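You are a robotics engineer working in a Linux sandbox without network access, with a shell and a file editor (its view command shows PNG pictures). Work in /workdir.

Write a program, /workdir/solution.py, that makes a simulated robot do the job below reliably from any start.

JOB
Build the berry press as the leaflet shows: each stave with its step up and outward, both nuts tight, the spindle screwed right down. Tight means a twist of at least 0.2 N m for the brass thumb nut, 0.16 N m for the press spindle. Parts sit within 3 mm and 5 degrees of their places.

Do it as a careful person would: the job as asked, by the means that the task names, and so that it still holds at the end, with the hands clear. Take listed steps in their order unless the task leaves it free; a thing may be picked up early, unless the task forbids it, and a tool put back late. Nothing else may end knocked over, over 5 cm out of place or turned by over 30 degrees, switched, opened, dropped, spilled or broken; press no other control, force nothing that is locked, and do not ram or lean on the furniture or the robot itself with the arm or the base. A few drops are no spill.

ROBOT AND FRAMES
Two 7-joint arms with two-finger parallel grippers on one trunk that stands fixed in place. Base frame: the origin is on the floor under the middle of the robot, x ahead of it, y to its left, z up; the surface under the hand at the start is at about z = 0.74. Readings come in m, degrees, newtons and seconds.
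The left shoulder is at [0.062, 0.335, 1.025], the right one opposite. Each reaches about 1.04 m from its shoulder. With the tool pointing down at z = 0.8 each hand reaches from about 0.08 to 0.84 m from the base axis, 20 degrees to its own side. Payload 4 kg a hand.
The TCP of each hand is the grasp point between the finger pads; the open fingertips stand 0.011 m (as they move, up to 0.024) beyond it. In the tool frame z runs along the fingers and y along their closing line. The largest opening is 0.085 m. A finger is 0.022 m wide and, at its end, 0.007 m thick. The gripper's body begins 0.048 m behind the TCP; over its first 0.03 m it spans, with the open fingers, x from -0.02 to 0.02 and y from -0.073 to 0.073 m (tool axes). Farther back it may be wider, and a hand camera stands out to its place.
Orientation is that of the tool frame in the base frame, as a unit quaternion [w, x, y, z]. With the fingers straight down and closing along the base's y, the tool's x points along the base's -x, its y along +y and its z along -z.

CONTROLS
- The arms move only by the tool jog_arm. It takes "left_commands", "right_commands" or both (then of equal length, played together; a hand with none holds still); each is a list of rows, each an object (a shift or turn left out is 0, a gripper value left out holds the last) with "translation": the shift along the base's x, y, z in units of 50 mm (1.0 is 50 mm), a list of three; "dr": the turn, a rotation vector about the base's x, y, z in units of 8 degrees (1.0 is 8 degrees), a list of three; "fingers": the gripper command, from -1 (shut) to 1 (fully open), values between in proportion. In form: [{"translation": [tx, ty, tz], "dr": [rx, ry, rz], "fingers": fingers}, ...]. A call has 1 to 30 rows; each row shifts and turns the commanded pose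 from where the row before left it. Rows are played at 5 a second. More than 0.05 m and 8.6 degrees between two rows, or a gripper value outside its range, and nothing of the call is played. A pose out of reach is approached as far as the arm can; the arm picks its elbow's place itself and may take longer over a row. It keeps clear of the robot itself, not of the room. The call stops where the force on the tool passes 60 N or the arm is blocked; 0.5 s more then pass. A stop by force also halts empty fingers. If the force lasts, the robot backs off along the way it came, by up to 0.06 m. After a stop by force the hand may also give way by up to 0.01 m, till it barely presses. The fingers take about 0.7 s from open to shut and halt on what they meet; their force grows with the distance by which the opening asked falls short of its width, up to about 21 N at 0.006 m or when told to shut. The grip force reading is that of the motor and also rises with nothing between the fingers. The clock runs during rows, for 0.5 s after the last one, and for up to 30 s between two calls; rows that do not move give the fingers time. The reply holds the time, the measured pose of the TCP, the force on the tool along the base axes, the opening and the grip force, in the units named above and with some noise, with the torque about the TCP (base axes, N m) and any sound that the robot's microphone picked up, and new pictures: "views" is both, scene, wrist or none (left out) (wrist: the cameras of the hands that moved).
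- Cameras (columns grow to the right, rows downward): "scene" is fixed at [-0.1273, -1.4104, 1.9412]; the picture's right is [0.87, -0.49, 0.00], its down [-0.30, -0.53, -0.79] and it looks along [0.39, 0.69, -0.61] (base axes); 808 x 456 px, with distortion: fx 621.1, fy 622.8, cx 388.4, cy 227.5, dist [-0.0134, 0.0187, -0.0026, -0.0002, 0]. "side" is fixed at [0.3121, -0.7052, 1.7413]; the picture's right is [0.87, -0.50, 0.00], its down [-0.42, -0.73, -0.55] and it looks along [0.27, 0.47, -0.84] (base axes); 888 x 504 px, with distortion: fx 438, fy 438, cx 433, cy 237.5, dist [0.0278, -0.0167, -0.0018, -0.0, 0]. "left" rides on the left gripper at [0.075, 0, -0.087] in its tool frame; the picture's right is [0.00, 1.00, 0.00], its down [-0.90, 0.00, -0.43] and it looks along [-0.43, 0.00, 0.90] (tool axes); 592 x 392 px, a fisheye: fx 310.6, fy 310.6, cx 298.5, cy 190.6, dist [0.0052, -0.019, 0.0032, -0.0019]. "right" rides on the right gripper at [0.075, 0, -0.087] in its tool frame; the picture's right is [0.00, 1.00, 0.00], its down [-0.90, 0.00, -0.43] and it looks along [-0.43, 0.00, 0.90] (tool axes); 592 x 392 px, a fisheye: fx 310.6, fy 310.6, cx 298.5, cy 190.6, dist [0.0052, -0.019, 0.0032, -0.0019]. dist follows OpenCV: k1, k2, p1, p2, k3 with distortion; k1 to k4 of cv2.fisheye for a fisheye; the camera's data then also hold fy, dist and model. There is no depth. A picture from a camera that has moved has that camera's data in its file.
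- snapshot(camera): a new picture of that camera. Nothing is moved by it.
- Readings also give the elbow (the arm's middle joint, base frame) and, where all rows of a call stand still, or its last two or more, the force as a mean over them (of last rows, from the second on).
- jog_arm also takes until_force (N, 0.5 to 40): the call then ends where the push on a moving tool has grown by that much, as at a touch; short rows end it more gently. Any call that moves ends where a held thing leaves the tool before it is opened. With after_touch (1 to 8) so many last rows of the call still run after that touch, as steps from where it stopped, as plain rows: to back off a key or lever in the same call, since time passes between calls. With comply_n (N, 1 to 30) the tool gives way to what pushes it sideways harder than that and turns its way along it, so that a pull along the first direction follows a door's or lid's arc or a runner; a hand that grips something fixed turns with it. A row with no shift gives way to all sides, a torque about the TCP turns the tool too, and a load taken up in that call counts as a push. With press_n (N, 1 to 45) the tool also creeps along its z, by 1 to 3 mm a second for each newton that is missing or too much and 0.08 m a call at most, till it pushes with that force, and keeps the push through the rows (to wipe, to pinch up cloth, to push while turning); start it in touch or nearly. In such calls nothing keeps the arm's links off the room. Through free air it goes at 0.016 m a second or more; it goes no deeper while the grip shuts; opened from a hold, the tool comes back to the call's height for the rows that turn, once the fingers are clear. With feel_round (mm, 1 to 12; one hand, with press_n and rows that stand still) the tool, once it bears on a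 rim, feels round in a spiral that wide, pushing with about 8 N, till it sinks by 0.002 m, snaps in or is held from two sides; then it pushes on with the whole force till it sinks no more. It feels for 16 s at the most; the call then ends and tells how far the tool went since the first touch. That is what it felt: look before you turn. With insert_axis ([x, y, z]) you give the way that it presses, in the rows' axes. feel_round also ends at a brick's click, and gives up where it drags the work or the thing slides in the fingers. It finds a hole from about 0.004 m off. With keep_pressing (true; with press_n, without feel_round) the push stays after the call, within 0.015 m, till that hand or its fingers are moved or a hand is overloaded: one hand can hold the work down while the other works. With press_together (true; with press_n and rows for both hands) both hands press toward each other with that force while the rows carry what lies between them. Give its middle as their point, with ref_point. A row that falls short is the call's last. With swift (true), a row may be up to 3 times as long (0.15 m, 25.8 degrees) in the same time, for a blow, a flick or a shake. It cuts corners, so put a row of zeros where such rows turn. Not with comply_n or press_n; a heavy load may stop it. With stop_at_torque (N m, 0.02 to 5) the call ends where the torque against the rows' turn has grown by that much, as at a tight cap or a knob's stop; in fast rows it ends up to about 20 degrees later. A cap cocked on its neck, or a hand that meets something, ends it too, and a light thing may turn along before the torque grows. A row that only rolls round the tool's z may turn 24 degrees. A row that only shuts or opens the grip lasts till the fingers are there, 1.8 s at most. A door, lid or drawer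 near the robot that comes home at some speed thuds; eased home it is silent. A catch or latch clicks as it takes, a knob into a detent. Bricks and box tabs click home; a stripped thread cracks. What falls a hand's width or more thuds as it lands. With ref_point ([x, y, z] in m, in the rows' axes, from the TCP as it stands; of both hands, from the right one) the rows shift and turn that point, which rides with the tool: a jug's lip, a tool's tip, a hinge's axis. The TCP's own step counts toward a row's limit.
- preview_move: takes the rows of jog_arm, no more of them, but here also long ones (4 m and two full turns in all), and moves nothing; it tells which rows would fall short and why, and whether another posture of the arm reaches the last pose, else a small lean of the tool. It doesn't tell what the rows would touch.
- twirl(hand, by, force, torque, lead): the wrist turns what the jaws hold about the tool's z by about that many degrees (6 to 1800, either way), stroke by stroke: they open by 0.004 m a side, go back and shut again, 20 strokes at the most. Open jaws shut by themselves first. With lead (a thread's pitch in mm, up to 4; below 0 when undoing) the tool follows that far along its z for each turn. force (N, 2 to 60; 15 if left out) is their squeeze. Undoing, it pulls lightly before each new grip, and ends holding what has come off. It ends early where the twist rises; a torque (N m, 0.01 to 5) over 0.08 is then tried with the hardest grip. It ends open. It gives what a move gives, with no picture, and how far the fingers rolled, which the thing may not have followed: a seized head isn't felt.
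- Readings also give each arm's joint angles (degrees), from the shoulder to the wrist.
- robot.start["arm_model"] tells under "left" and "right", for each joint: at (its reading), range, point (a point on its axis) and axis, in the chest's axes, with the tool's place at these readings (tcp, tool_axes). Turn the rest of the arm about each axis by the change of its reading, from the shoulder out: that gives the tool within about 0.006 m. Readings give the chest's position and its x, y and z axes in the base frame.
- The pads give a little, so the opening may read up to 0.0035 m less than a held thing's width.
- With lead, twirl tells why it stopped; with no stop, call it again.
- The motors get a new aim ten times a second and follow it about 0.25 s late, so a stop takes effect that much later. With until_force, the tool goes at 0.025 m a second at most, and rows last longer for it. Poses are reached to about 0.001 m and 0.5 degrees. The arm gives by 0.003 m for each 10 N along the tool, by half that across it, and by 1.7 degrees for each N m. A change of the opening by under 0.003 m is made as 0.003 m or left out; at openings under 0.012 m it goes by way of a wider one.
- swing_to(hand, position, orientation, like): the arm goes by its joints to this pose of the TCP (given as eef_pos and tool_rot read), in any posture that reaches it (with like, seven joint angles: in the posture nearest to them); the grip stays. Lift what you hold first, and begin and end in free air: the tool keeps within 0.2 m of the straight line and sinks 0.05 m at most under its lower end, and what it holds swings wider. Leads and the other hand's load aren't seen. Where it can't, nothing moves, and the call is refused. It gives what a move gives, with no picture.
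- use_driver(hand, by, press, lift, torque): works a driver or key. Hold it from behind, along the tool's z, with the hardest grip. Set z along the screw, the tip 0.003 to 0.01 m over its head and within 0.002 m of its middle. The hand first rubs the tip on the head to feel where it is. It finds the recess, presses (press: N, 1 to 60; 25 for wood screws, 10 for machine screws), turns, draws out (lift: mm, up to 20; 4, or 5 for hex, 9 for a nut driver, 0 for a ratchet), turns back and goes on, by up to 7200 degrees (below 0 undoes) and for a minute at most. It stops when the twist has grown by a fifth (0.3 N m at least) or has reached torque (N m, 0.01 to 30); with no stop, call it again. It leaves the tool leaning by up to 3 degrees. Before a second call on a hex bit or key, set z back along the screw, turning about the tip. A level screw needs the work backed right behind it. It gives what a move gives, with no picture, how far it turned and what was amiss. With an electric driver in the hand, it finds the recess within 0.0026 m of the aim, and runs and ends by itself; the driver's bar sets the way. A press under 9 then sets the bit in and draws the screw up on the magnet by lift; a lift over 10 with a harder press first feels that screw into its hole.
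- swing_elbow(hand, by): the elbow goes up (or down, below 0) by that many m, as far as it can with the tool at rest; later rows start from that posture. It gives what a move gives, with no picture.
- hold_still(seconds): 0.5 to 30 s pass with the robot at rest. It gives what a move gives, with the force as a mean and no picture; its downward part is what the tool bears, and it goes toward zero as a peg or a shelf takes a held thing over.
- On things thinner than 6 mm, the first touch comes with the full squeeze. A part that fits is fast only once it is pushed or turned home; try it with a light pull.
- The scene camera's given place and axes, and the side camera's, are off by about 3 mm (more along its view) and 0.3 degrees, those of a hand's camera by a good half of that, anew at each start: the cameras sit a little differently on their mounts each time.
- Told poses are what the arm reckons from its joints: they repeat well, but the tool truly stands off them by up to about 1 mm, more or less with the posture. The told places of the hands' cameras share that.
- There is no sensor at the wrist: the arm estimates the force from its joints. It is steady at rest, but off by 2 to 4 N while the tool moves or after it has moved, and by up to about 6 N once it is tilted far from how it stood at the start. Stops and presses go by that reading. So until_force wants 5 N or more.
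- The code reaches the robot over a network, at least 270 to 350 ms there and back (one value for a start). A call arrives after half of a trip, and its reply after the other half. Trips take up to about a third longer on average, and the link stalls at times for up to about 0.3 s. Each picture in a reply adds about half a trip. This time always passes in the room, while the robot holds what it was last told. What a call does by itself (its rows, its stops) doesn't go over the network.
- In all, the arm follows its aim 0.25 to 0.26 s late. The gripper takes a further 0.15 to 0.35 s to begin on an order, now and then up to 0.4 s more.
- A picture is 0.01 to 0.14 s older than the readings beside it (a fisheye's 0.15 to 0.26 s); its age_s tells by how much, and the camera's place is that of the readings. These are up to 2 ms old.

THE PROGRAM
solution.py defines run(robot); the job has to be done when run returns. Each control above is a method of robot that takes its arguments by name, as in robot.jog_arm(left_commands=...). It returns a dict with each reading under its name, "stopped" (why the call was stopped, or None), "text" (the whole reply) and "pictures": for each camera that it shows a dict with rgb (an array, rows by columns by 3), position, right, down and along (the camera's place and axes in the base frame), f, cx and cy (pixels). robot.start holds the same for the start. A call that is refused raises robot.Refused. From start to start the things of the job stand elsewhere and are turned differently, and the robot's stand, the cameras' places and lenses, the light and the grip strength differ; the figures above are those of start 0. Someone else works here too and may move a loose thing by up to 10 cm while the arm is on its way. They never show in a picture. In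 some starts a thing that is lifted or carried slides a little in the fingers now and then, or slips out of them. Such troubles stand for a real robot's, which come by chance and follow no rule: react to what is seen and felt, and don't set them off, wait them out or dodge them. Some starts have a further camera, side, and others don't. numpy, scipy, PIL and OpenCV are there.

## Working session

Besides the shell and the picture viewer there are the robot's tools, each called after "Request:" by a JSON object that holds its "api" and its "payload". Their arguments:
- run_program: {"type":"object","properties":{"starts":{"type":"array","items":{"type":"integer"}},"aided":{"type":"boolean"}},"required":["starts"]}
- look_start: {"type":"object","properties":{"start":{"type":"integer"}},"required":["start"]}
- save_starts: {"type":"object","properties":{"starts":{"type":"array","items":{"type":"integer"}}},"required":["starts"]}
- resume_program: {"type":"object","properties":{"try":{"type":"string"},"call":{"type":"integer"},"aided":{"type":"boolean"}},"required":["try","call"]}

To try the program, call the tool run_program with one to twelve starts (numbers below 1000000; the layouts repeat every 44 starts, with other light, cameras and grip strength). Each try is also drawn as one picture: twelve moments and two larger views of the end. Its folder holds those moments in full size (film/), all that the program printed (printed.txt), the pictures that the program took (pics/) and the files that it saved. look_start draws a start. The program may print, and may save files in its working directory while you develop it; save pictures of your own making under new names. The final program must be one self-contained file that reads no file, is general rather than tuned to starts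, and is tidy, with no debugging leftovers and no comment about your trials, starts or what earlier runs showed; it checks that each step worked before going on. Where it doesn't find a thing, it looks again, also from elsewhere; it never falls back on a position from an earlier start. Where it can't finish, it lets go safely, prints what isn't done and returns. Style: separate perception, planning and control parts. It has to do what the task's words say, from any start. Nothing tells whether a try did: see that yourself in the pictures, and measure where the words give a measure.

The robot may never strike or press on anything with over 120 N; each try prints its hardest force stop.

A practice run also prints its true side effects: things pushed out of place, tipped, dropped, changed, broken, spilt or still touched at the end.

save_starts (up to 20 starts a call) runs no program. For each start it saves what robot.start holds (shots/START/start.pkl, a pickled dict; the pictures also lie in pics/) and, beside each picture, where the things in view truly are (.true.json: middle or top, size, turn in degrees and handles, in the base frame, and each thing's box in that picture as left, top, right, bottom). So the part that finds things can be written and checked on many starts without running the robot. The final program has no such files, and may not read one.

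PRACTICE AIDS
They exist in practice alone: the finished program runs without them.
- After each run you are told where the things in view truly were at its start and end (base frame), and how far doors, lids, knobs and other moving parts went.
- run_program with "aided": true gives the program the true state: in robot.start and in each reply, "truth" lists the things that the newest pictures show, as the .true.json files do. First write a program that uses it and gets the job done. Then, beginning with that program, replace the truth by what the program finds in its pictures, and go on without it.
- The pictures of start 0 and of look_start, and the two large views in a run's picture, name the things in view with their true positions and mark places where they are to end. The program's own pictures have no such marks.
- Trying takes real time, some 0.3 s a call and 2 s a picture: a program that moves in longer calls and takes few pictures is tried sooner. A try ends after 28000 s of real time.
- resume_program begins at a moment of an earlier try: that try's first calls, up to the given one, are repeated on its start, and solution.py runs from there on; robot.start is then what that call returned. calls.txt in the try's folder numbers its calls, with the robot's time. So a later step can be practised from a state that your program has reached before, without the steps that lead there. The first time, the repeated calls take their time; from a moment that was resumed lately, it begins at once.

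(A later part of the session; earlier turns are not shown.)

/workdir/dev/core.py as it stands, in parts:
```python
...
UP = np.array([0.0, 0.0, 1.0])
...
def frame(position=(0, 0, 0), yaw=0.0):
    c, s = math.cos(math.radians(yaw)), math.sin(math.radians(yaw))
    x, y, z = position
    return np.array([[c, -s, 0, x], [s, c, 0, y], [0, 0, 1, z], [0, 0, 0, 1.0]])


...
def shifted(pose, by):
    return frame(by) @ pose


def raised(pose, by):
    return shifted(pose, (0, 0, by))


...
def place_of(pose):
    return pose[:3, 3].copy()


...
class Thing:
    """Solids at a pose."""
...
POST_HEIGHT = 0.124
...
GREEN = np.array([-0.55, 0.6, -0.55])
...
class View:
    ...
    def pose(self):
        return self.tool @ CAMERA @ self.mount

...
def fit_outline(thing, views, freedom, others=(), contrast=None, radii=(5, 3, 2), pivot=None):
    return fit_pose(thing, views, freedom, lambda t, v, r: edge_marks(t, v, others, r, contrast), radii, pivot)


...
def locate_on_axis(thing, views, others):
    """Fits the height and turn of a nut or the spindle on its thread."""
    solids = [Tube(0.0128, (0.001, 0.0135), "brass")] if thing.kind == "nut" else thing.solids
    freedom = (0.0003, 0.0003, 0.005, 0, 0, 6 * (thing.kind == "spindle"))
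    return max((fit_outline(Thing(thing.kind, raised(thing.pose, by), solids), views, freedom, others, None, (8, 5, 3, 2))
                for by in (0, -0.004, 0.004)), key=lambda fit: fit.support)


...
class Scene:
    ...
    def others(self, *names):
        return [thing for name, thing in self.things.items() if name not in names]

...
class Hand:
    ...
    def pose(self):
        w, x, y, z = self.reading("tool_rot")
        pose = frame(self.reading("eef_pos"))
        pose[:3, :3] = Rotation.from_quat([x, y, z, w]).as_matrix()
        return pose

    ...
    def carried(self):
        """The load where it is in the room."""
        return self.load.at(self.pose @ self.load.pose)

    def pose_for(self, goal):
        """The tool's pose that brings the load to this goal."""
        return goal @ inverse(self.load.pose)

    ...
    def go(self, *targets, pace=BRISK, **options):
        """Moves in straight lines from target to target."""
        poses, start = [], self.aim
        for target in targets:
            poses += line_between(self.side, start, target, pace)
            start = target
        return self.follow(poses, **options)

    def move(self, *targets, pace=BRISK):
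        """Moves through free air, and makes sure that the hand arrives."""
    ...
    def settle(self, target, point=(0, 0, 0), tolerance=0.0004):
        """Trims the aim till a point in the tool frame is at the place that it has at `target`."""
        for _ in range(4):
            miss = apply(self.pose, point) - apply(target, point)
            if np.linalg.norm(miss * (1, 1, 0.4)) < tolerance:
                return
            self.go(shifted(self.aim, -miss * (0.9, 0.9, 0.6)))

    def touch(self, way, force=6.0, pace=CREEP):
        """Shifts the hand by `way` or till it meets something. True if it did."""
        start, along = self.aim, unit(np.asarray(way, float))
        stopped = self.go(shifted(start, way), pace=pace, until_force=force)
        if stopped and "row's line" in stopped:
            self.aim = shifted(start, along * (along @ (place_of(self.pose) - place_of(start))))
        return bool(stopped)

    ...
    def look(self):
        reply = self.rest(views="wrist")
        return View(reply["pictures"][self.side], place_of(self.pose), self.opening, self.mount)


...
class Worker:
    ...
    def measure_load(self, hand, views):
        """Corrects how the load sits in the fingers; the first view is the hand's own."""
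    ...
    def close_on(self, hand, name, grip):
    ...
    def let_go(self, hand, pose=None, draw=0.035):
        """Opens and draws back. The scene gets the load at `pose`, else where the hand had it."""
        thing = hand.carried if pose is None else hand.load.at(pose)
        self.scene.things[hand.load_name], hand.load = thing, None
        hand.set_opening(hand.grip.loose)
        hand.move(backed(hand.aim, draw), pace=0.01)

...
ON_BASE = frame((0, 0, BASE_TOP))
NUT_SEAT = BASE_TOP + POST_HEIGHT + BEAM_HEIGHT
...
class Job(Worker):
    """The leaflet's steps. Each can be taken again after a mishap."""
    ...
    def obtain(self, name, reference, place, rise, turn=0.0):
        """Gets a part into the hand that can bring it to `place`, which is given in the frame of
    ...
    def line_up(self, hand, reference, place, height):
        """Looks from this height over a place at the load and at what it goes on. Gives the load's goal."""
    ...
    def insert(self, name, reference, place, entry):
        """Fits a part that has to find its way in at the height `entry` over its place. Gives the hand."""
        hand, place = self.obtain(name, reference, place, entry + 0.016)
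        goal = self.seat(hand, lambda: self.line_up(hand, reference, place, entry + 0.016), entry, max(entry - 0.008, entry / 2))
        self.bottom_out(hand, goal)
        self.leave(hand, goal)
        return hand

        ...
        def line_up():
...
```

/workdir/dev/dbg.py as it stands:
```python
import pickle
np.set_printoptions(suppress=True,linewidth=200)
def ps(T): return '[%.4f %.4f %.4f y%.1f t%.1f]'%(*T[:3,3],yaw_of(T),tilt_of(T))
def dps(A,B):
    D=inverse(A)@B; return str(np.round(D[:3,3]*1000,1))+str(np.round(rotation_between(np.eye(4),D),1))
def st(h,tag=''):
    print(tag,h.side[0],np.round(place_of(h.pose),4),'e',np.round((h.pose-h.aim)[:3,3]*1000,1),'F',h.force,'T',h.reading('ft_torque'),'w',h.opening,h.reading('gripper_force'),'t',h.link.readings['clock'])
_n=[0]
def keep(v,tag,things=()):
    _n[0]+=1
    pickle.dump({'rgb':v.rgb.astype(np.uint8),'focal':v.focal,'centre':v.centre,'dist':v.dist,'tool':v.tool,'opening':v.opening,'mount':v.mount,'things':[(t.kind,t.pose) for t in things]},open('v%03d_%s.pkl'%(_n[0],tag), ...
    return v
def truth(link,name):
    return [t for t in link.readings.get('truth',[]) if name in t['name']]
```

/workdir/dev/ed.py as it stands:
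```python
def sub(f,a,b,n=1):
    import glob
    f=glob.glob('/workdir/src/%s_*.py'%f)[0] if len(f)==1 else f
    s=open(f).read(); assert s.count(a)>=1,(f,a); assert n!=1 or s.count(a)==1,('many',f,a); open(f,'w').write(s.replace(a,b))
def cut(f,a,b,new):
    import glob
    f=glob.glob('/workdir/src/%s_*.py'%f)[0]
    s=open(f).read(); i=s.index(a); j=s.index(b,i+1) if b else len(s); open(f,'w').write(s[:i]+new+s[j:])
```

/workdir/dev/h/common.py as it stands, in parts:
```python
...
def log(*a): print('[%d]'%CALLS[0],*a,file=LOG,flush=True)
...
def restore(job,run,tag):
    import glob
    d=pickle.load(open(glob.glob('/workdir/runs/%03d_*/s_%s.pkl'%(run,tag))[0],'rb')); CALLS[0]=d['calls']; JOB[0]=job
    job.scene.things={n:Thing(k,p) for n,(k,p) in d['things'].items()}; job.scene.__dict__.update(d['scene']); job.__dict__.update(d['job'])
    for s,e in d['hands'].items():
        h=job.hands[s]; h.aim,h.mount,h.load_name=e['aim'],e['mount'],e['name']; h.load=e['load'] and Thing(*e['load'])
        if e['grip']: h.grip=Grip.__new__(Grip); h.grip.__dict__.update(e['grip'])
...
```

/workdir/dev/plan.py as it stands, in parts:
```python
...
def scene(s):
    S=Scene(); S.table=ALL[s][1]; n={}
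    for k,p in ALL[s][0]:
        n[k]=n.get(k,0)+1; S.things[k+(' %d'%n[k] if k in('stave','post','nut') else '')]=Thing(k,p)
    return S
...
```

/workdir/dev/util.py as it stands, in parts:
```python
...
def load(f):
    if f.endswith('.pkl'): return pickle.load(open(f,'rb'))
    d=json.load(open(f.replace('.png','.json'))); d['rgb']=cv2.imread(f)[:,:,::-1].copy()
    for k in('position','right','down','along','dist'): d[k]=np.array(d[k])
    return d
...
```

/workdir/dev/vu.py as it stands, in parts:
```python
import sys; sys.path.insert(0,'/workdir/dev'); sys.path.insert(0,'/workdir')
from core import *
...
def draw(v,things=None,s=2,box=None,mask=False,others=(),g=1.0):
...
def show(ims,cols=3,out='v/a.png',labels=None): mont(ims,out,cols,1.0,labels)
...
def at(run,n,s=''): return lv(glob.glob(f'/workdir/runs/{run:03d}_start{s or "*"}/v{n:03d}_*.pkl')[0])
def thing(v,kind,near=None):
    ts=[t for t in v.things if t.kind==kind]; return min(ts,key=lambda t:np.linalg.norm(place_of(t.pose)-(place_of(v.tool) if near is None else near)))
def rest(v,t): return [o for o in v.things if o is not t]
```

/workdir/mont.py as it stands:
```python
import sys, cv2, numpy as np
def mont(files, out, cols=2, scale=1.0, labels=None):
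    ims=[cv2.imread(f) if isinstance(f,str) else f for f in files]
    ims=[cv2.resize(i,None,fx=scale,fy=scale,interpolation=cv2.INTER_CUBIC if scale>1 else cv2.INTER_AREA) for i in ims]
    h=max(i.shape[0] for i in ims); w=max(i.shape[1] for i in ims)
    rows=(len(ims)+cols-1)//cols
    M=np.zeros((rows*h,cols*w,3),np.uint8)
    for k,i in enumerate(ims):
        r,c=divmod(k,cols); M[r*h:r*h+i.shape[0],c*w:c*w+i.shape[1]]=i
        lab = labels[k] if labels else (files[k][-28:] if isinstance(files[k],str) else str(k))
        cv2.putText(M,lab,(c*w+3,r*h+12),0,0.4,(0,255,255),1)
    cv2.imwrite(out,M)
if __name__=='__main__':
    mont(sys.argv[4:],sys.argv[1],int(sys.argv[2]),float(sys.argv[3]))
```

```bash
cd /workdir; cat > dev/rep.sh <<'E'
#!/bin/bash
for d in /workdir/runs/$(printf %03d $1)_start${2:-*}; do echo "#### $(basename $d) $(grep saved $d/log.txt | tail -1)"; grep -E "TROUBLE|STOP|SOUND|MISSING \['|Error" $d/log.txt | grep -v "twirl the twist\|torque grew" | sed 's/< .*persist//; s/; the commanded pose is now the measured one//' | cut -c1-${W:-150} | head -${N:-25}; done
E
cat > mk.sh <<'E'
#!/bin/bash
# usage: mk.sh [RUN:START step] [LAST]
cd /workdir; : > /tmp/opt.py
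if [ -n "$1" ] && [ "$1" != "-" ]; then d=$(printf %03d ${1%:*})_start${1#*:}; echo "RESUME=('$d','$2')" >> /tmp/opt.py; echo $d $(grep -h "saved $2 " runs/$d/log.txt | tail -1); fi
[ -n "$3" ] && echo "LAST=$3" >> /tmp/opt.py
python3 build.py dev/dbg.py dev/h/common.py dev/h/full.py /tmp/opt.py $EXTRA; python3 -m pyflakes dev/core.py 2>/dev/null
E
python3 - <<'E'
import sys; sys.path.insert(0,'/workdir/dev')
from ed import *
sub('/workdir/dev/h/common.py',"glob.glob('/workdir/runs/%03d_*/s_%s.pkl'%(run,tag))[0]","'/workdir/runs/%s/s_%s.pkl'%(run,tag)")
E
grep -n "def at\|def fl" -A2 dev/vu.py
cat > lg <<'E'
#!/bin/bash
# lg RUN:START from to
awk -v a=$2 -v b=$3 '{c=substr($1,2,length($1)-2)+0; if (c>=a && c<=b) print}' /workdir/runs/$(printf %03d ${1%:*})_start${1#*:}/log.txt | sed 's/< .*persist//; s/; the commanded pose is now the measured one//' | cut -c1-${W:-170}
E
chmod +x lg; dev/rep.sh 49
```

```text
50:def fl(run,pat): return sorted(glob.glob(f'/workdir/runs/{run:03d}_*/v*{pat}*.pkl'))
51-os.chdir('/workdir')
52-def survey(s,run=None):
--
69:def at(run,n,s=''): return lv(glob.glob(f'/workdir/runs/{run:03d}_start{s or "*"}/v{n:03d}_*.pkl')[0])
70-def thing(v,kind,near=None):
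71-    ts=[t for t in v.things if t.kind==kind]; return min(ts,key=lambda t:np.linalg.norm(place_of(t.pose)-(place_of(v.tool) if near is None else near)))
#### 049_start1 [698] saved 20 clock 1505.2 real 724
[587] TROUBLE the beam does not go all the way down  go fit_beam insert bottom_out
[717] TROUBLE the base is not seen where it was  go start_nut line_up
[766] TROUBLE the base is not seen where it was  go start_nut line_up
[818] TROUBLE the base is not seen where it was  go start_nut line_up
[866] TROUBLE the base is not seen where it was  go start_nut line_up
[914] TROUBLE the base is not seen where it was  go start_nut line_up
[914] TROUBLE it failed 5 times 
#### 049_start2 [1004] saved 24 clock 2431.8 real 1103
[46] TROUBLE the beam is not seen where it was < place_base set_aside take reach_for measure
[403] TROUBLE the hoop is not seen where it was < fit_hoop obtain take reach_for measure
[440] TROUBLE the hoop is not seen where it was < fit_hoop obtain take reach_for measure
[587] STOP jog_arm stopped in row 3 (right hand): the held thing left the tool
[587] TROUBLE the right hand stopped in row 3 (right hand): the held thing left the tool < fit_beam insert obtain take move
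[660] STOP jog_arm stopped in row 3 (left hand): the held thing left the tool
[660] TROUBLE the left hand stopped in row 3 (left hand): the held thing left the tool < go start_nut obtain take move
[753] STOP jog_arm stopped in row 5 (right hand): the held thing left the tool
[753] TROUBLE the right hand stopped in row 5 (right hand): the held thing left the tool < go start_nut line_up travel move
[796] STOP jog_arm stopped in row 3 (right hand): the held thing left the tool
[796] TROUBLE the right hand stopped in row 3 (right hand): the held thing left the tool < go start_nut obtain take move
#### 049_start3 [1422] saved 24 clock 3492.6 real 1745
[636] TROUBLE the post 1 does not go all the way down  go fit_post insert bottom_out
[691] TROUBLE the post 1 does not go all the way down  go fit_post insert bottom_out
[820] TROUBLE the nut 1 is not seen in the fingers  go start_nut line_up measure_load
[824] TROUBLE the nut 1 is not seen in the fingers  clear_hands withdraw put_away measure_load
[983] TROUBLE the nut 1 does not get tight  go tighten_nut
[1117] TROUBLE the nut 1 does not get tight  go tighten_nut
[1273] TROUBLE the nut 2 does not get tight  go tighten_nut
```

```bash
cd /workdir; ./lg 49:1 555 720
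```

```text
[556] touch [ -0.  -0. -15.] False went -15.2 [0.4511 0.1003 0.9199 y-31.1 t0.1] [-1.   0.  -1.4]
[557] touch [  -0.    -0.  -157.9] True went -56.4 [0.4503 0.1006 0.8635 y-31.1 t0.1] [-4.1 -0.9 -1.7]
[558] touch [  -0.    -0.  -101.5] True went -5.5 [0.4500 0.1005 0.8580 y-31.1 t0.1] [-3.4  0.6 -2.1]
[560] touch [ -0.  -0. -96.] True went -89.7 [0.4496 0.1016 0.7683 y-31.1 t0.1] [-4.5 -0.2  0.4]
[563] presence post 0.62
[563] saved 17 clock 1082.5 real 518
[563] == step 18 the beam
[568] locate base 2 [0.5 0.8 0. ][ 0.   0.  -0.3] 0.83 585 <measure
[571] locate beam 1 [-1.  -0.3  0. ][ 0.  0. -0.] 0.91 375 <measure
[577] touch [  0.   0. -22.] False went -22.7 [0.4317 0.5278 0.7658 y-0.3 t179.8] [-2.3 -1.2 -1.3]
[577] grip beam left [0.4328 0.5280 0.7665 y-0.0 t180.0] lean0
[578] opening 0.034
[580] locate_held beam 1 [ 0.   0.3 -1.2][-0.  -0.1  0.3] 0.99 177 <measure_load
[582] locate_held beam 1 [-0.  -0.1 -0.1][ 0.   0.2 -0. ] 0.81 176 <measure_load
[582] locate base 1 [-0.4 -1.4  0. ][0.  0.  0.1] 0.96 227 <line_up
[584] touch [ -0.  -0. -15.] False went -15.2 [0.4497 -0.0006 0.9193 y88.5 t0.1] [-0.9 -1.3 -4.6]
[585] touch [ -0.   -0.  -33.3] True went -14.7 [0.4500 0.0004 0.9046 y88.6 t0.6] [ 0.5  0.6 -1.9]
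[586] touch [ -0.   -0.  -18.6] True went 0.0 [0.4500 0.0004 0.9046 y88.6 t0.6] [ 0.5  1.2 -2.2]
[587] touch [ -0.   -0.  -18.6] True went 0.0 [0.4500 0.0004 0.9046 y88.6 t0.6] [ 1.  -0.8 -3.3]
[587] TROUBLE the beam does not go all the way down  go fit_beam insert bottom_out
[591] locate_held beam 1 [ 0.9  0.2 -0.1][-0.  -4.1 -0.1] 0.85 170 <measure_load
[593] touch [ -0.  -0. -70.] True went -61.7 [0.4727 0.3387 0.7386 y179.8 t0.2] [-0.5 -0.4 -4.2]
[620] survey  MISSING []
[620] == step 18 the beam
[626] locate base 2 [-0.1 -0.2  0. ][0.  0.  0.1] 0.82 584 <measure
[629] locate beam 1 [-0.6 -0.   0. ][ 0.   0.  -0.2] 0.93 376 <measure
[631] touch [  0.   0. -22.] False went -21.8 [0.4734 0.3396 0.7660 y-0.1 t180.0] [-1.2 -1.  -0.5]
[631] grip beam left [0.4736 0.3390 0.7659 y-0.2 t180.0] lean0
[632] opening 0.034
[634] locate_held beam 1 [ 0.1  0.3 -1. ][-0.  -0.6  0. ] 1.00 174 <measure_load
[636] locate_held beam 1 [-0.2 -0.1 -0.3][ 0.   0.7 -0.1] 0.81 175 <measure_load
[636] locate base 1 [-0.2 -1.   0. ][0.  0.  0.2] 0.96 227 <line_up
[642] touch [ -0.  -0. -15.] False went -15.2 [0.4495 -0.0003 0.9203 y88.7 t0.2] [-0.8 -0.9 -4.9]
[643] touch [ -0.   -0.  -34.3] True went -29.6 [0.4503 -0.0008 0.8907 y88.7 t0.2] [-0.9 -1.6 -3.7]
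[646] presence beam 0.89
[646] saved 18 clock 1250.7 real 588
[646] == step 19 starting nut 1
[652] locate base 2 [-1.3 -1.8  0. ][0.  0.  0.1] 0.94 397 <measure
[655] locate nut 1 [-0.4 -1.2  0. ][ 0.  0. -0.] 0.59 109 <measure
[661] touch [  0.   0. -22.] False went -22.1 [0.4509 -0.2075 0.7657 y29.9 t180.0] [ 2.5 -1.1  0.2]
[661] grip nut 2 right [0.4518 -0.2089 0.7669 y30.0 t180.0] lean0
[662] opening 0.026
[664] locate_held nut 1 [-0.5 -0.2  0. ][-0.  0.  0.] 0.50 66 <measure_load
[666] locate_held nut 1 [-0.2 -0.2  0. ][0. 0. 0.] 0.39 66 <measure_load
[666] locate base 1 [-0.   0.5  0. ][ 0.   0.  -0.1] 0.93 136 <line_up
[668] touch [ -0.  -0. -18.] True went -5.0 [0.4489 -0.0991 0.9308 y-1.3 t0.2] [ 2.2 -1.7  0.2]
[671] locate_on_axis nut 1 [ 0.3 -0.4 -2.1][0. 0. 0.] 0.69 91 <measure_on_thread
[671] saved 19 clock 1295.5 real 606
[671] == step 20 tightening nut 1
[674] locate_on_axis nut 1 [ 0.3 -0.5 -0.2][0. 0. 0.] 0.46 91 <measure_on_thread
[681] twirl 900 False {'stopped': None, 'clock': 1374.5}
[682] locate_on_axis nut 1 [-0.  -0.7 -4. ][0. 0. 0.] 0.49 91 <measure_on_thread
[689] twirl 900 False {'stopped': None, 'clock': 1451.3}
[690] locate_on_axis nut 1 [-0.  -0.8 -2.7][0. 0. 0.] 0.48 91 <measure_on_thread
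[695] STOP twirl the twist at the wrist rose to the torque asked for
[696] twirl 838 True {'stopped': None, 'clock': 1502.5}
[697] locate_on_axis nut 1 [ 0.1 -0.4 -1.5][0. 0. 0.] 0.54 91 <measure_on_thread
[698] saved 20 clock 1505.2 real 724
[698] == step 21 starting nut 2
[703] locate base 2 [0.9 0.2 0. ][ 0.   0.  -0.3] 0.86 534 <measure
[706] locate nut 1 [-0.9 -2.   0. ][0. 0. 0.] 0.57 109 <measure
[712] touch [  0.   0. -22.] False went -22.0 [0.5435 -0.1644 0.7666 y30.1 t179.9] [ 1.2 -0.8 -0.2]
[712] grip nut 1 right [0.5436 -0.1643 0.7665 y30.0 t180.0] lean0
[713] opening 0.0256
[715] locate_held nut 1 [-0.4 -0.3  0. ][-0. -0. -0.] 0.44 66 <measure_load
[717] locate_held nut 1 [-0.1 -0.  -0. ][-0. -0. -0.] 0.42 66 <measure_load
[717] locate base 1 [-0.3  4.   0. ][0.  0.  0.1] 0.87 227 <line_up
[717] TROUBLE the base is not seen where it was  go start_nut line_up
```

```bash
cd /workdir; cat > dev/h/x.py <<'E'
def run(robot):
    job=Job(robot); self=job
    place=ON_BASE@frame((0,0,POST_HEIGHT),90); entry=0.04
    hand,place=self.obtain('beam','base',place,entry+0.016)
    goal=self.line_up(hand,'base',place,entry+0.016)
    grip=hand.grip
    for dx,dy,dyaw in ((0,0,0),(1.2,0,0),(-1.2,0,0),(0,1.5,0),(0,-1.5,0),(0,0,0.7),(0,0,-0.7),(2,0,0),(-2,0,0),(0,2.5,0),(0,-2.5,0)):
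        hand.move(raised(hand.pose_for(goal),entry+0.012),pace=0.01)
        self.measure_load(hand,[hand.look()])
        g=shifted(goal,(dx/1000,dy/1000,0))@frame(yaw=dyaw)
        hover=raised(hand.pose_for(g),entry+0.003)
        hand.move(hover,pace=0.01); hand.settle(hover,place_of(hand.load.pose))
        hand.touch(-0.016*UP,5)
        z=hand.carried.pose[2,3]
        if z>0.926: 
            log('RES',dx,dy,dyaw,'caught at %.4f'%z); continue
        self.let_go(hand,goal,0.0)
        hand.rest(3)
        v=hand.look()
        f=max((fit_outline(Thing('beam',raised(goal,h)),[v],(0.001,0.001,0.004,1,3,0.5),self.scene.others('beam'),GREEN,(12,8,4,3,2)) for h in (0,0.008,0.016,0.024)),key=lambda f:f.support)
        log('RES',dx,dy,dyaw,'released at %.4f'%z,ps(f.pose),'%.2f'%f.support)
        self.scene['beam'].pose=f.pose
        p=f.pose@grip.pose
        hand.move(p,pace=0.005); hand.settle(p); self.close_on(hand,'beam',grip)
        hand.go(raised(hand.aim,0.05),pace=0.004,until_force=15)
E
EXTRA=dev/h/x.py ./mk.sh 49:1 17; cd dev; cat > /tmp/a.py <<'E'
import sys; sys.path.insert(0,'/workdir/dev')
from vu import *
ims=[]
for c in (566,568,582,701,703,717):
    v=at(49,c,1); ims.append(draw(v,[t for t in v.things if t.kind in('base',)],s=1,others=v.things[1:]))
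show(ims,3)
E
python3 /tmp/a.py
```

```text
049_start1 [563] saved 17 clock 1082.5 real 518
```

View /workdir/v/a.png

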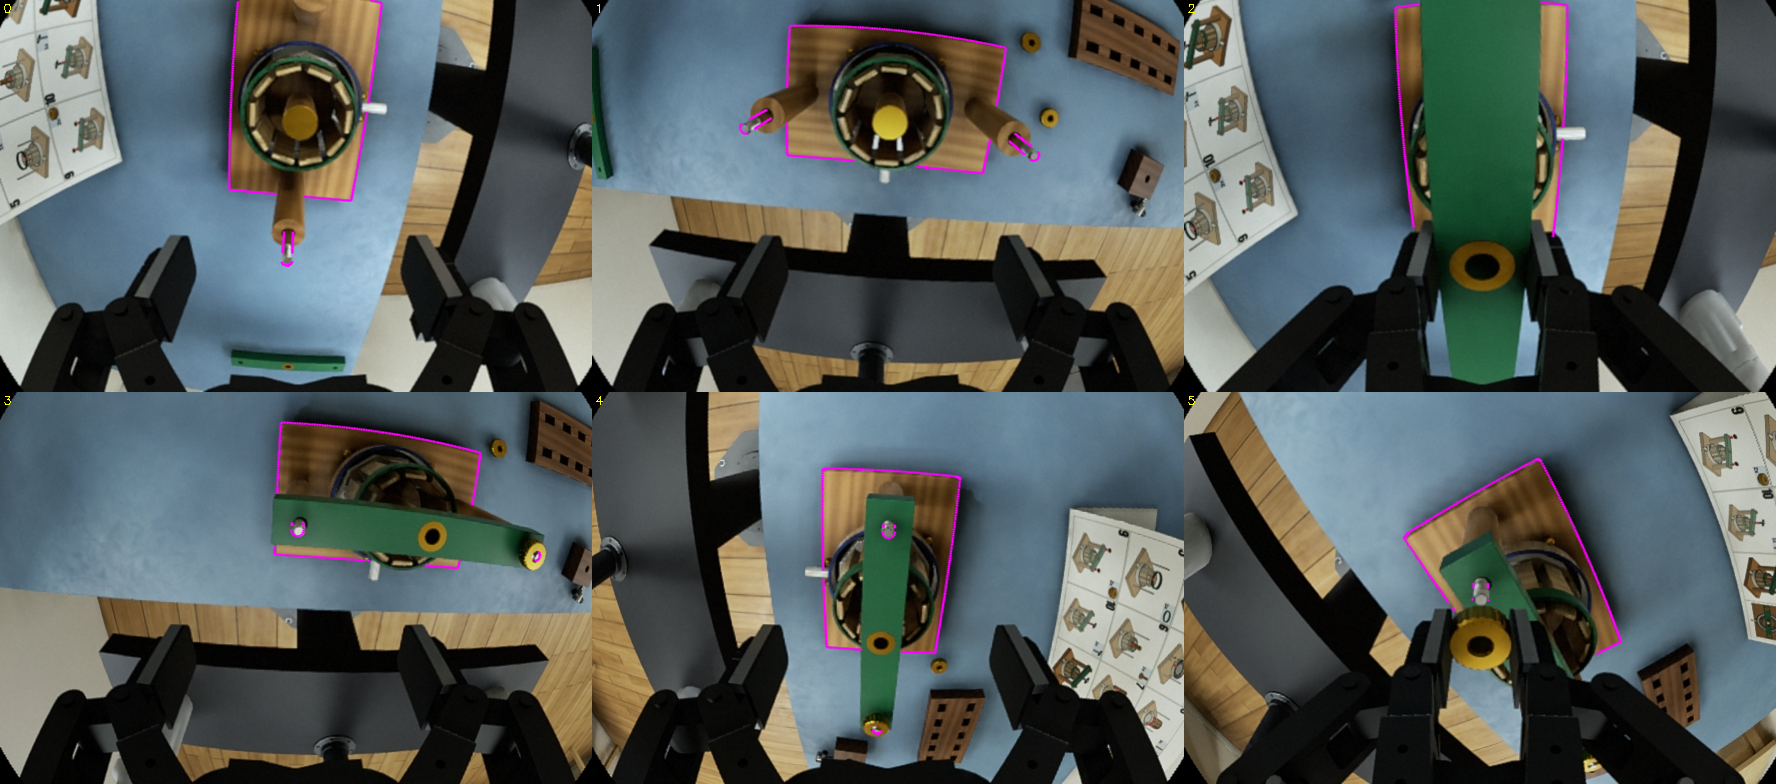

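Request:
{"api": "resume_program", "payload": {"try": "049_start1", "call": 563}}

```text
start 1: the program crashed; ended at 1309 s after 152 calls; force stops 0; side effects: bp beam is still touched; bp stave8 does not stay where it was left; bp base does not stay where it was left; bp post2 does not stay where it was left; bp stave5 does not stay where it was left; bp stave4 does not stay where it was left; picture: runs/050_start1/film.png
truly, at the start (base frame, m): press base middle [0.6, 0.015, 0.836], turned -91.0 degrees; juice pan middle [0.574, 0.225, 0.755], turned -90.0 degrees; basket stave middle [0.558, -0.251, 0.792], turned -90.0 degrees; basket stave middle [0.558, -0.293, 0.792], turned -90.0 degrees; basket stave middle [0.558, -0.335, 0.792], turned -90.0 degrees; basket stave middle [0.558, -0.377, 0.792], turned -90.0 degrees; basket stave middle [0.558, -0.419, 0.792], turned -90.0 degrees; basket stave middle [0.61, -0.251, 0.792], turned -90.0 degrees; basket stave middle [0.61, -0.293, 0.792], turned -90.0 degrees; basket stave middle [0.61, -0.335, 0.792], turned -90.0 degrees; basket stave middle [0.61, -0.377, 0.792], turned -90.0 degrees; basket stave middle [0.61, -0.419, 0.792], turned -90.0 degrees; green hoop middle [0.561, 0.377, 0.748], turned -157.0 degrees; press stamp middle [0.429, 0.306, 0.788], turned -1.0 degrees; press post middle [0.338, 0.405, 0.802], turned -90.0 degrees; press post middle [0.382, 0.177, 0.802], turned -108.0 degrees
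truly, at the end (base frame, m): press base middle [0.434, -0.007, 0.865], turned -80.0 degrees; juice pan middle [0.419, -0.012, 0.811], turned -79.0 degrees; basket stave middle [0.464, 0.025, 0.847], turned 137.0 degrees; basket stave middle [0.474, -0.025, 0.85], turned 65.0 degrees; basket stave middle [0.456, -0.045, 0.851], turned 29.0 degrees; basket stave middle [0.477, 0.002, 0.849], turned 101.0 degrees; basket stave middle [0.439, 0.037, 0.846], turned 173.0 degrees; basket stave middle [0.404, -0.039, 0.849], turned -43.0 degrees; basket stave middle [0.394, 0.012, 0.846], turned -115.0 degrees; basket stave middle [0.413, 0.032, 0.845], turned -151.0 degrees; basket stave middle [0.391, -0.015, 0.847], turned -79.0 degrees; basket stave middle [0.428, -0.05, 0.85], turned -7.0 degrees; green hoop middle [0.434, -0.004, 0.884], turned -177.0 degrees; press stamp middle [0.433, -0.005, 0.867], turned -25.0 degrees; press post middle [0.452, -0.105, 0.865], turned -143.0 degrees; press post middle [0.417, 0.091, 0.852], turned -134.0 degrees
Traceback (most recent call last):
  File "solution.py", line 2261, in run
    hand.move(raised(hand.pose_for(goal),entry+0.012),pace=0.01)
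    ~~~~~~~~~^^^^^^^^^^^^^^^^^^^^^^^^^^^^^^^^^^^^^^^^^^^^^^^^^^^
  File "solution.py", line 1505, in move
    raise Trouble(f"the {self.side} hand falls short of its aim")
<run_path>.Trouble: the left hand falls short of its aim
```

```bash
cd /workdir; grep -E "RES|STOP|TROUBLE|SOUND|locate_held" runs/050_start1/log.txt | cut -c1-150
```

```text
[577] locate_held beam 1 [ 0.   0.3 -1.3][-0.  -0.   0.2] 1.00 176 <measure_load
[579] locate_held beam 1 [-0.1 -0.1 -0.1][ 0.   0.3 -0. ] 0.87 175 <measure_load
[581] locate_held beam 1 [ 0. -0. -0.][ 0. -0.  0.] 0.88 175 <measure_load
[587] RES 0 0 0 released at 0.9191 [0.4498 -0.0003 0.8903 y88.7 t0.2] 0.79
[596] locate_held beam 1 [-0.   0.1  0.2][-0.   0.1  0.3] 0.85 170 <measure_load
[605] RES 1.2 0 0 released at 0.9189 [0.4498 -0.0003 0.8902 y88.5 t0.2] 0.79
[614] locate_held beam 1 [-0.   0.1  0.4][-0.   0.1  0.5] 0.87 171 <measure_load
[624] RES -1.2 0 0 released at 0.9237 [0.4475 -0.0002 0.9196 y87.8 t6.4] 0.91
[630] locate_held beam 1 [-0.1  0.3 -0.3][-0.   0.5  0.1] 0.86 176 <measure_load
[639] RES 0 1.5 0 released at 0.9190 [0.4498 -0.0003 0.8904 y88.9 t0.3] 0.81
[645] locate_held beam 1 [0.  0.2 0.1][-0.  -0.1 -0.1] 0.87 173 <measure_load
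[655] RES 0 -1.5 0 released at 0.9191 [0.4494 -0.0003 0.8903 y89.2 t0.2] 0.79
[664] locate_held beam 1 [0.  0.1 0.3][-0.  -0.  -0.2] 0.82 171 <measure_load
[672] RES 0 0 0.7 released at 0.9199 [0.4496 -0.0003 0.8904 y89.5 t0.2] 0.76
[680] locate_held beam 1 [0.  0.2 0.2][-0.  -0.1 -0.3] 0.89 171 <measure_load
[690] RES 0 0 -0.7 released at 0.9189 [0.4493 -0.0003 0.8903 y88.9 t0.2] 0.77
[699] locate_held beam 1 [-0.1  0.2  0.3][-0.   0.3  0.2] 0.87 172 <measure_load
[706] RES 2 0 0 released at 0.9218 [0.4513 -0.0004 0.9197 y88.5 t5.6] 0.84
[715] TROUBLE the left hand falls short of its aim < _run_module_as_main _run_code <module> run move
```

```bash
cd /workdir; ./lg 49:3 605 640; ./lg 49:3 665 745 | grep -v "^.....  *==\|locate post\|grip\|opening"; ./lg 49:3 805 825;  ./lg 49:3 850 1000 | cut -c1-100
```

```text
[605] touch [  -0.    -0.  -157.6] True went -155.8 [0.4821 -0.0990 0.7637 y-89.5 t0.2] [-3.3  1.7 -1.2]
[608] presence post 0.84
[608] saved 16 clock 1173.6 real 539
[608] == step 17 post 2
[613] locate base 2 [ 0.1 -0.8  0. ][0.  0.  0.1] 0.61 719 <measure
[616] locate post 1 [0.8 0.4 0. ][ 0.   0.  -2.6] 0.84 206 <measure
[622] touch [  0.   0. -22.] False went -22.2 [0.5792 0.2974 0.8527 y-2.6 t179.6] [ 0.  -0.3 -0.9]
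[622] grip post 1 left [0.5795 0.2973 0.8529 y-2.6 t180.0] lean0
[623] opening 0.0275
[625] locate_held post 1 [-1.6 -0.  -1.6][0.4 0.1 0. ] 0.86 167 <measure_load
[627] locate_held post 1 [ 0.5 -0.2  2.1][-0.2  0.9  0. ] 0.72 169 <measure_load
[627] locate base 1 [ 0.2 -0.5  0. ][0.  0.  0.1] 0.61 329 <line_up
[633] touch [ -0.  -0. -15.] False went -16.0 [0.4792 0.1004 0.9192 y-29.3 t0.3] [-2.1  1.5 -1.6]
[634] touch [  -0.    -0.  -157.2] True went -147.6 [0.4793 0.1003 0.7716 y-29.3 t0.2] [-1.6  0.6  1.1]
[635] touch [-0.  -0.  -9.6] True went 0.0 [0.4795 0.1002 0.7716 y-29.3 t0.2] [-2.1  1.7 -0.2]
[636] touch [-0.  -0.  -9.6] True went 0.0 [0.4805 0.0996 0.7716 y-29.3 t0.6] [-2.1  0.9 -0.3]
[636] TROUBLE the post 1 does not go all the way down  go fit_post insert bottom_out
[640] locate_held post 1 [-2.8  0.2 -1.6][ 0.1  0.5 -0. ] 0.80 165 <measure_load
[669] survey  MISSING []
[675] locate base 2 [ 0.1 -0.2  0. ][0. 0. 0.] 0.52 718 <measure
[681] touch [  0.   0. -22.] False went -22.3 [0.4740 0.3393 0.8526 y-1.1 t179.9] [-0.6 -0.2 -0.2]
[684] locate_held post 1 [-1.1  0.4 -2.2][ 0.6 -0.3  0. ] 0.80 169 <measure_load
[686] locate_held post 1 [ 0.8 -0.4  2.9][-0.   0.8 -0. ] 0.74 171 <measure_load
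[686] locate base 1 [ 0.2 -0.3  0. ][0. 0. 0.] 0.60 328 <line_up
[688] touch [ -0.  -0. -15.] False went -15.3 [0.4795 0.1009 0.9200 y-29.0 t0.1] [-2.3  0.6  0.4]
[689] touch [  -0.   -0. -158.] True went -148.4 [0.4795 0.1005 0.7716 y-29.0 t0.2] [-1.9 -2.2  1.4]
[690] touch [-0.  -0.  -9.6] True went 0.0 [0.4798 0.1006 0.7716 y-29.0 t0.4] [-2.4 -2.2  1.3]
[691] touch [-0.  -0.  -9.6] True went 0.0 [0.4796 0.1005 0.7716 y-29.1 t0.2] [-2.  -2.4  0.9]
[691] TROUBLE the post 1 does not go all the way down  go fit_post insert bottom_out
[695] locate_held post 1 [-2.   0.4  0.2][ 0.1  1.1 -0. ] 0.85 168 <measure_load
[697] touch [ -0.  -0. -70.] True went -58.2 [0.4728 0.3383 0.7410 y0.0 t0.2] [-0.8  0.6  0.2]
[724] survey  MISSING []
[731] locate base 2 [-0.1  0.2  0. ][ 0.   0.  -0.1] 0.62 718 <measure
[737] touch [  0.   0. -22.] False went -22.9 [0.4734 0.3383 0.8527 y0.2 t179.9] [ 0.8  0.4 -0.2]
[740] locate_held post 1 [-0.3 -0.2 -1.9][ 0.1 -1.2  0. ] 0.82 168 <measure_load
[742] locate_held post 1 [ 0.8 -0.3  1.7][0.  1.1 0. ] 0.66 171 <measure_load
[742] locate base 1 [ 0.2 -0.7  0. ][0.  0.  0.3] 0.59 327 <line_up
[744] touch [ -0.  -0. -15.] False went -14.6 [0.4794 0.1009 0.9199 y-29.1 t0.2] [-0.8  1.1 -0.9]
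[745] touch [  -0.    -0.  -157.9] True went -149.1 [0.4792 0.1009 0.7708 y-29.0 t0.2] [-1.4  0.4  0.1]
[805] locate_held nut 1 [-1.  -0.5  0.1][0. 0. 0.] 0.43 63 <measure_load
[807] locate_held nut 1 [ 0.2 -0.2  0. ][ 0. -0. -0.] 0.44 63 <measure_load
[807] locate base 1 [-0.   0.3  0. ][0.  0.  0.2] 0.92 142 <line_up
[813] touch [ -0.  -0. -18.] True went -6.5 [0.4820 -0.0990 0.9302 y0.7 t0.2] [ 0.1 -0.2  1. ]
[816] locate_on_axis nut 1 [ 0.3 -0.4  1.9][0. 0. 0.] 0.62 91 <measure_on_thread
[816] grip nut 1 right [0.4829 -0.0980 0.9566 y30.8 t180.0] lean0
[817] opening 0.0255
[820] locate_held nut 1 [ 1.1  0.6 -0. ][0. 0. 0.] 0.19 64 <measure_load
[820] TROUBLE the nut 1 is not seen in the fingers  go start_nut line_up measure_load
[824] locate_held nut 1 [ 1.3  2.  -0.4][0. 0. 0.] 0.25 65 <measure_load
[824] TROUBLE the nut 1 is not seen in the fingers  clear_hands withdraw put_away measure_load
[853] survey  MISSING []
[853] == step 19 starting nut 1
[858] locate base 2 [-0.  -0.1  0. ][ 0.  0. -0.] 0.96 427 <measure
[861] locate nut 1 [-1.1 -0.3  0. ][0.  0.  0.4] 0.65 109 <measure
[867] touch [  0.   0. -22.] False went -22.0 [0.4290 -0.2490 0.7657 y0.6 t179.9] [ 1.  -0.4  0.4]
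[867] grip nut 1 right [0.4293 -0.2503 0.7659 y0.4 t180.0] lean0
[868] opening 0.0255
[870] locate_held nut 1 [-3.8  0.1  0.2][-0. -0.  0.] 0.40 63 <measure_load
[872] locate_held nut 1 [-0.1  0.3  0. ][-0.  0. -0.] 0.45 64 <measure_load
[872] locate base 1 [0.  0.2 0. ][0.  0.  0.1] 0.92 138 <line_up
[874] touch [ -0.  -0. -18.] True went -5.7 [0.4824 -0.0986 0.9303 y30.7 t0.1] [ 0.7  0.6 -1.1]
[877] locate_on_axis nut 1 [ 0.1 -0.6 -1.7][ 0.  0. -0.] 0.62 91 <measure_on_thread
[877] saved 19 clock 1723.9 real 762
[877] == step 20 tightening nut 1
[880] locate_on_axis nut 1 [-0.  -0.3 -0.1][0. 0. 0.] 0.54 91 <measure_on_thread
[884] twirl 900 False {'stopped': None, 'clock': 1800.4}
[885] locate_on_axis nut 1 [-0.4 -0.6 -3.1][0. 0. 0.] 0.54 91 <measure_on_thread
[889] twirl 900 False {'stopped': None, 'clock': 1874.2}
[890] locate_on_axis nut 1 [-0.4 -0.6  0.1][0. 0. 0.] 0.60 91 <measure_on_thread
[892] STOP twirl the twist at the wrist rose to the torque asked for
[893] twirl 900 True {'stopped': None, 'clock': 1914.0}
[894] locate_on_axis nut 1 [-0.2 -0.4 -4.5][0. 0. 0.] 0.52 91 <measure_on_thread
[895] locate_on_axis nut 1 [-0.2 -0.4 -0.1][0. 0. 0.] 0.54 91 <measure_on_thread
[897] STOP twirl the twist at the wrist rose to the torque asked for
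[898] twirl 739 True {'stopped': None, 'clock': 1932.5}
[899] locate_on_axis nut 1 [ 0.  -0.1  0.7][0. 0. 0.] 0.58 91 <measure_on_thread
[900] locate_on_axis nut 1 [ 0.  -0.  -0.1][0. 0. 0.] 0.59 91 <measure_on_thread
[906] STOP twirl the twist at the wrist rose to the torque asked for
[907] twirl 900 True {'stopped': None, 'clock': 1955.7}
[908] locate_on_axis nut 1 [-0.1  0.2 -0.2][0. 0. 0.] 0.62 91 <measure_on_thread
[909] locate_on_axis nut 1 [-0.1  0.2  0.1][0. 0. 0.] 0.59 91 <measure_on_thread
[915] STOP twirl the twist at the wrist rose to the torque asked for
[916] twirl 898 True {'stopped': None, 'clock': 1978.4}
[917] locate_on_axis nut 1 [-0.   0.1  0.2][0. 0. 0.] 0.64 91 <measure_on_thread
[918] locate_on_axis nut 1 [-0.   0.1 -0. ][0. 0. 0.] 0.63 91 <measure_on_thread
[924] STOP twirl the twist at the wrist rose to the torque asked for
[925] twirl 900 True {'stopped': None, 'clock': 2001.0}
[926] locate_on_axis nut 1 [-0.   0.   0.1][0. 0. 0.] 0.65 91 <measure_on_thread
[927] locate_on_axis nut 1 [-0.  0.  0.][0. 0. 0.] 0.65 91 <measure_on_thread
[933] STOP twirl the twist at the wrist rose to the torque asked for
[934] twirl 900 True {'stopped': None, 'clock': 2023.4}
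[935] locate_on_axis nut 1 [ 0.1 -0.1 -0.1][0. 0. 0.] 0.64 91 <measure_on_thread
[936] locate_on_axis nut 1 [-0.  -0.  -0.2][0. 0. 0.] 0.62 91 <measure_on_thread
[938] STOP twirl the twist at the wrist rose to the torque asked for
[939] twirl 900 True {'stopped': None, 'clock': 2041.8}
[940] locate_on_axis nut 1 [ 0.  -0.1  0.2][0. 0. 0.] 0.60 91 <measure_on_thread
[941] locate_on_axis nut 1 [ 0.  -0.1 -0. ][0. 0. 0.] 0.60 91 <measure_on_thread
[943] STOP twirl the twist at the wrist rose to the torque asked for
[944] twirl 900 True {'stopped': None, 'clock': 2060.3}
[945] locate_on_axis nut 1 [ 0.  -0.1 -0. ][0. 0. 0.] 0.62 91 <measure_on_thread
[946] locate_on_axis nut 1 [-0.  -0.1  0. ][0. 0. 0.] 0.59 91 <measure_on_thread
[948] STOP twirl the twist at the wrist rose to the torque asked for
[949] twirl 900 True {'stopped': None, 'clock': 2079.2}
[950] locate_on_axis nut 1 [-0.  -0.  -0.3][0. 0. 0.] 0.59 91 <measure_on_thread
[951] locate_on_axis nut 1 [-0.  -0.1 -0.1][0. 0. 0.] 0.64 91 <measure_on_thread
[953] STOP twirl the twist at the wrist rose to the torque asked for
[954] twirl 841 True {'stopped': None, 'clock': 2097.5}
[955] locate_on_axis nut 1 [-0.  -0.2  0.3][0. 0. 0.] 0.63 91 <measure_on_thread
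[956] locate_on_axis nut 1 [ 0.  -0.2  0. ][0. 0. 0.] 0.64 91 <measure_on_thread
[962] STOP twirl the twist at the wrist rose to the torque asked for
[963] twirl 900 True {'stopped': None, 'clock': 2120.1}
[964] locate_on_axis nut 1 [ 0.  -0.1 -0.2][0. 0. 0.] 0.58 91 <measure_on_thread
[965] locate_on_axis nut 1 [-0. -0. -0.][0. 0. 0.] 0.62 91 <measure_on_thread
[971] STOP twirl the twist at the wrist rose to the torque asked for
[972] twirl 886 True {'stopped': None, 'clock': 2142.8}
[973] locate_on_axis nut 1 [ 0.  -0.1  0.1][0. 0. 0.] 0.64 91 <measure_on_thread
[974] locate_on_axis nut 1 [ 0.  -0.1  0.1][0. 0. 0.] 0.62 91 <measure_on_thread
[976] STOP twirl the twist at the wrist rose to the torque asked for
[977] twirl 900 True {'stopped': None, 'clock': 2161.4}
[978] locate_on_axis nut 1 [ 0.  -0.1  0.1][0. 0. 0.] 0.55 91 <measure_on_thread
[979] locate_on_axis nut 1 [ 0.  -0.1 -0. ][0. 0. 0.] 0.56 91 <measure_on_thread
[981] STOP twirl the twist at the wrist rose to the torque asked for
[982] twirl 900 True {'stopped': None, 'clock': 2179.7}
[983] locate_on_axis nut 1 [ 0.1 -0.1  0.2][0. 0. 0.] 0.56 91 <measure_on_thread
[983] TROUBLE the nut 1 does not get tight  go tighten_nut
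```

```bash
cd /workdir; grep -H mount runs/04[159]_*/log.txt | cut -c6-; cd dev; cat > /tmp/a.py <<'E'
import sys; sys.path.insert(0,'/workdir/dev')
from vu import *
ims=[]
print(NUT_SEAT+.74)
for r,s,c in ((45,0,832),(45,0,910),(49,1,697),(49,3,894),(49,3,899),(49,3,983),(49,3,816),(49,3,877),(49,3,820),(49,3,870)):
    v=at(r,c,s); t=thing(v,'nut'); print(r,s,c,ps(v.tool),ps(t.pose))
    f=locate_on_axis(t,[v],[]); print('   ',ps(f.pose),f.support)
    if c!=910: ims.append(draw(v,[Thing('nut',f.pose)],s=4,box=(place_of(t.pose)+(0,0,.01),70,55)))
show(ims,3)
E
python3 /tmp/a.py
```

```text
041_start0/log.txt:[37] mount [ 0.1 -2.2 -4.6][ 0.1  0.  -0. ] [0.6308 0.1519 0.7400 y-176.9 t0.0]
045_start0/log.txt:[154] mount [ 0.1 -2.3 -4.7][0.1 0.  0. ] [0.4707 -0.0186 0.7680 y-179.4 t0.0]
045_start0/log.txt:[162] mount [-1.4  1.1 -1.9][-0. -0. -0.] [0.4703 -0.0188 0.7680 y-179.5 t0.0]
049_start1/log.txt:[37] mount [0.3 0.4 2.2][-0.  0.  0.] [0.5901 0.2253 0.7400 y-179.9 t0.0]
049_start1/log.txt:[196] mount [0.4 0.4 2.3][-0.  0.  0.] [0.4501 -0.0001 0.7680 y179.1 t0.0]
049_start1/log.txt:[205] mount [ 1.1  0.5 -0.1][-0.  0.  0.] [0.4508 0.0005 0.7680 y178.9 t0.0]
049_start2/log.txt:[37] mount [ 0.1  3.1 -0.7][-0.1  0.  -0. ] [0.6735 0.2572 0.7400 y-167.5 t0.0]
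049_start2/log.txt:[165] mount [ 0.2  2.8 -0.1][-0.1  0.  -0. ] [0.4509 0.0403 0.7680 y-169.0 t0.0]
049_start2/log.txt:[174] mount [ 0.9 -0.1  0.1][0. 0. 0.] [0.4505 0.0405 0.7680 y-168.9 t0.0]
049_start2/log.txt:[990] STOP jog_arm stopped in row 9 (left hand): the torque grew by the amount asked; the commanded pose is now the measured one
049_start2/log.txt:[998] STOP jog_arm stopped in row 2 (left hand): the torque grew by the amount asked; the commanded pose is now the measured one
049_start3/log.txt:[37] mount [ 3.   0.4 -0.7][-0.   0.1  0. ] [0.7077 0.2063 0.7400 y176.2 t0.0]
049_start3/log.txt:[214] mount [ 2.9  0.5 -1.1][-0.   0.1  0. ] [0.4806 0.0020 0.7680 y-178.8 t0.0]
049_start3/log.txt:[223] mount [ 1.2 -1.2 -1.2][0. 0. 0.] [0.4806 0.0023 0.7680 y-178.8 t0.0]
049_start3/log.txt:[1416] STOP jog_arm stopped in row 6 (left hand): the torque grew by the amount asked; the commanded pose is now the measured one
0.9139999999999999
45 0 832 [0.4701 -0.1196 0.9421 y-21.8 t179.6] [0.4699 -0.1196 0.9159 y30.0 t0.0]
    [0.4699 -0.1196 0.9149 y30.0 t0.0] 0.5494505494505495
45 0 910 [0.4698 0.0806 0.9399 y27.7 t179.5] [0.4694 0.0811 0.9157 y60.4 t0.0]
    [0.4694 0.0809 0.9147 y60.4 t0.0] 0.5384615384615384
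49 1 697 [0.4483 -0.1000 0.9439 y20.3 t179.3] [0.4493 -0.0988 0.9169 y-1.1 t0.0]
    [0.4493 -0.0992 0.9154 y-1.1 t0.0] 0.5384615384615384
49 3 894 [0.4826 -0.0986 0.9465 y7.3 t179.8] [0.4828 -0.0981 0.9212 y30.8 t0.0]
    [0.4829 -0.0985 0.9167 y30.8 t0.0] 0.5164835164835165
49 3 899 [0.4833 -0.0987 0.9439 y58.0 t179.7] [0.4828 -0.0981 0.9166 y30.8 t0.0]
    [0.4829 -0.0982 0.9173 y30.8 t0.0] 0.5824175824175825
49 3 983 [0.4835 -0.0987 0.9443 y62.3 t179.8] [0.4828 -0.0981 0.9174 y30.8 t0.0]
    [0.4829 -0.0982 0.9176 y30.8 t0.0] 0.5604395604395604
49 3 816 [0.4831 -0.0975 0.9570 y30.6 t179.7] [0.4829 -0.0982 0.9260 y0.8 t0.0]
    [0.4832 -0.0986 0.9279 y0.8 t0.0] 0.6153846153846154
49 3 877 [0.4833 -0.0987 0.9568 y30.6 t179.9] [0.4828 -0.0981 0.9260 y30.8 t0.0]
    [0.4832 -0.0986 0.9243 y30.8 t0.0] 0.6153846153846154
49 3 820 [0.4841 -0.0981 0.9871 y30.6 t179.7] [0.4838 -0.0984 0.9578 y0.6 t0.3]
    [0.4837 -0.0984 0.9580 y0.6 t0.3] 0.5777777777777777
49 3 870 [0.4289 -0.2495 0.7960 y0.4 t179.8] [0.4297 -0.2495 0.7699 y0.4 t0.2]
    [0.4296 -0.2495 0.7713 y0.4 t0.2] 0.47619047619047616
```

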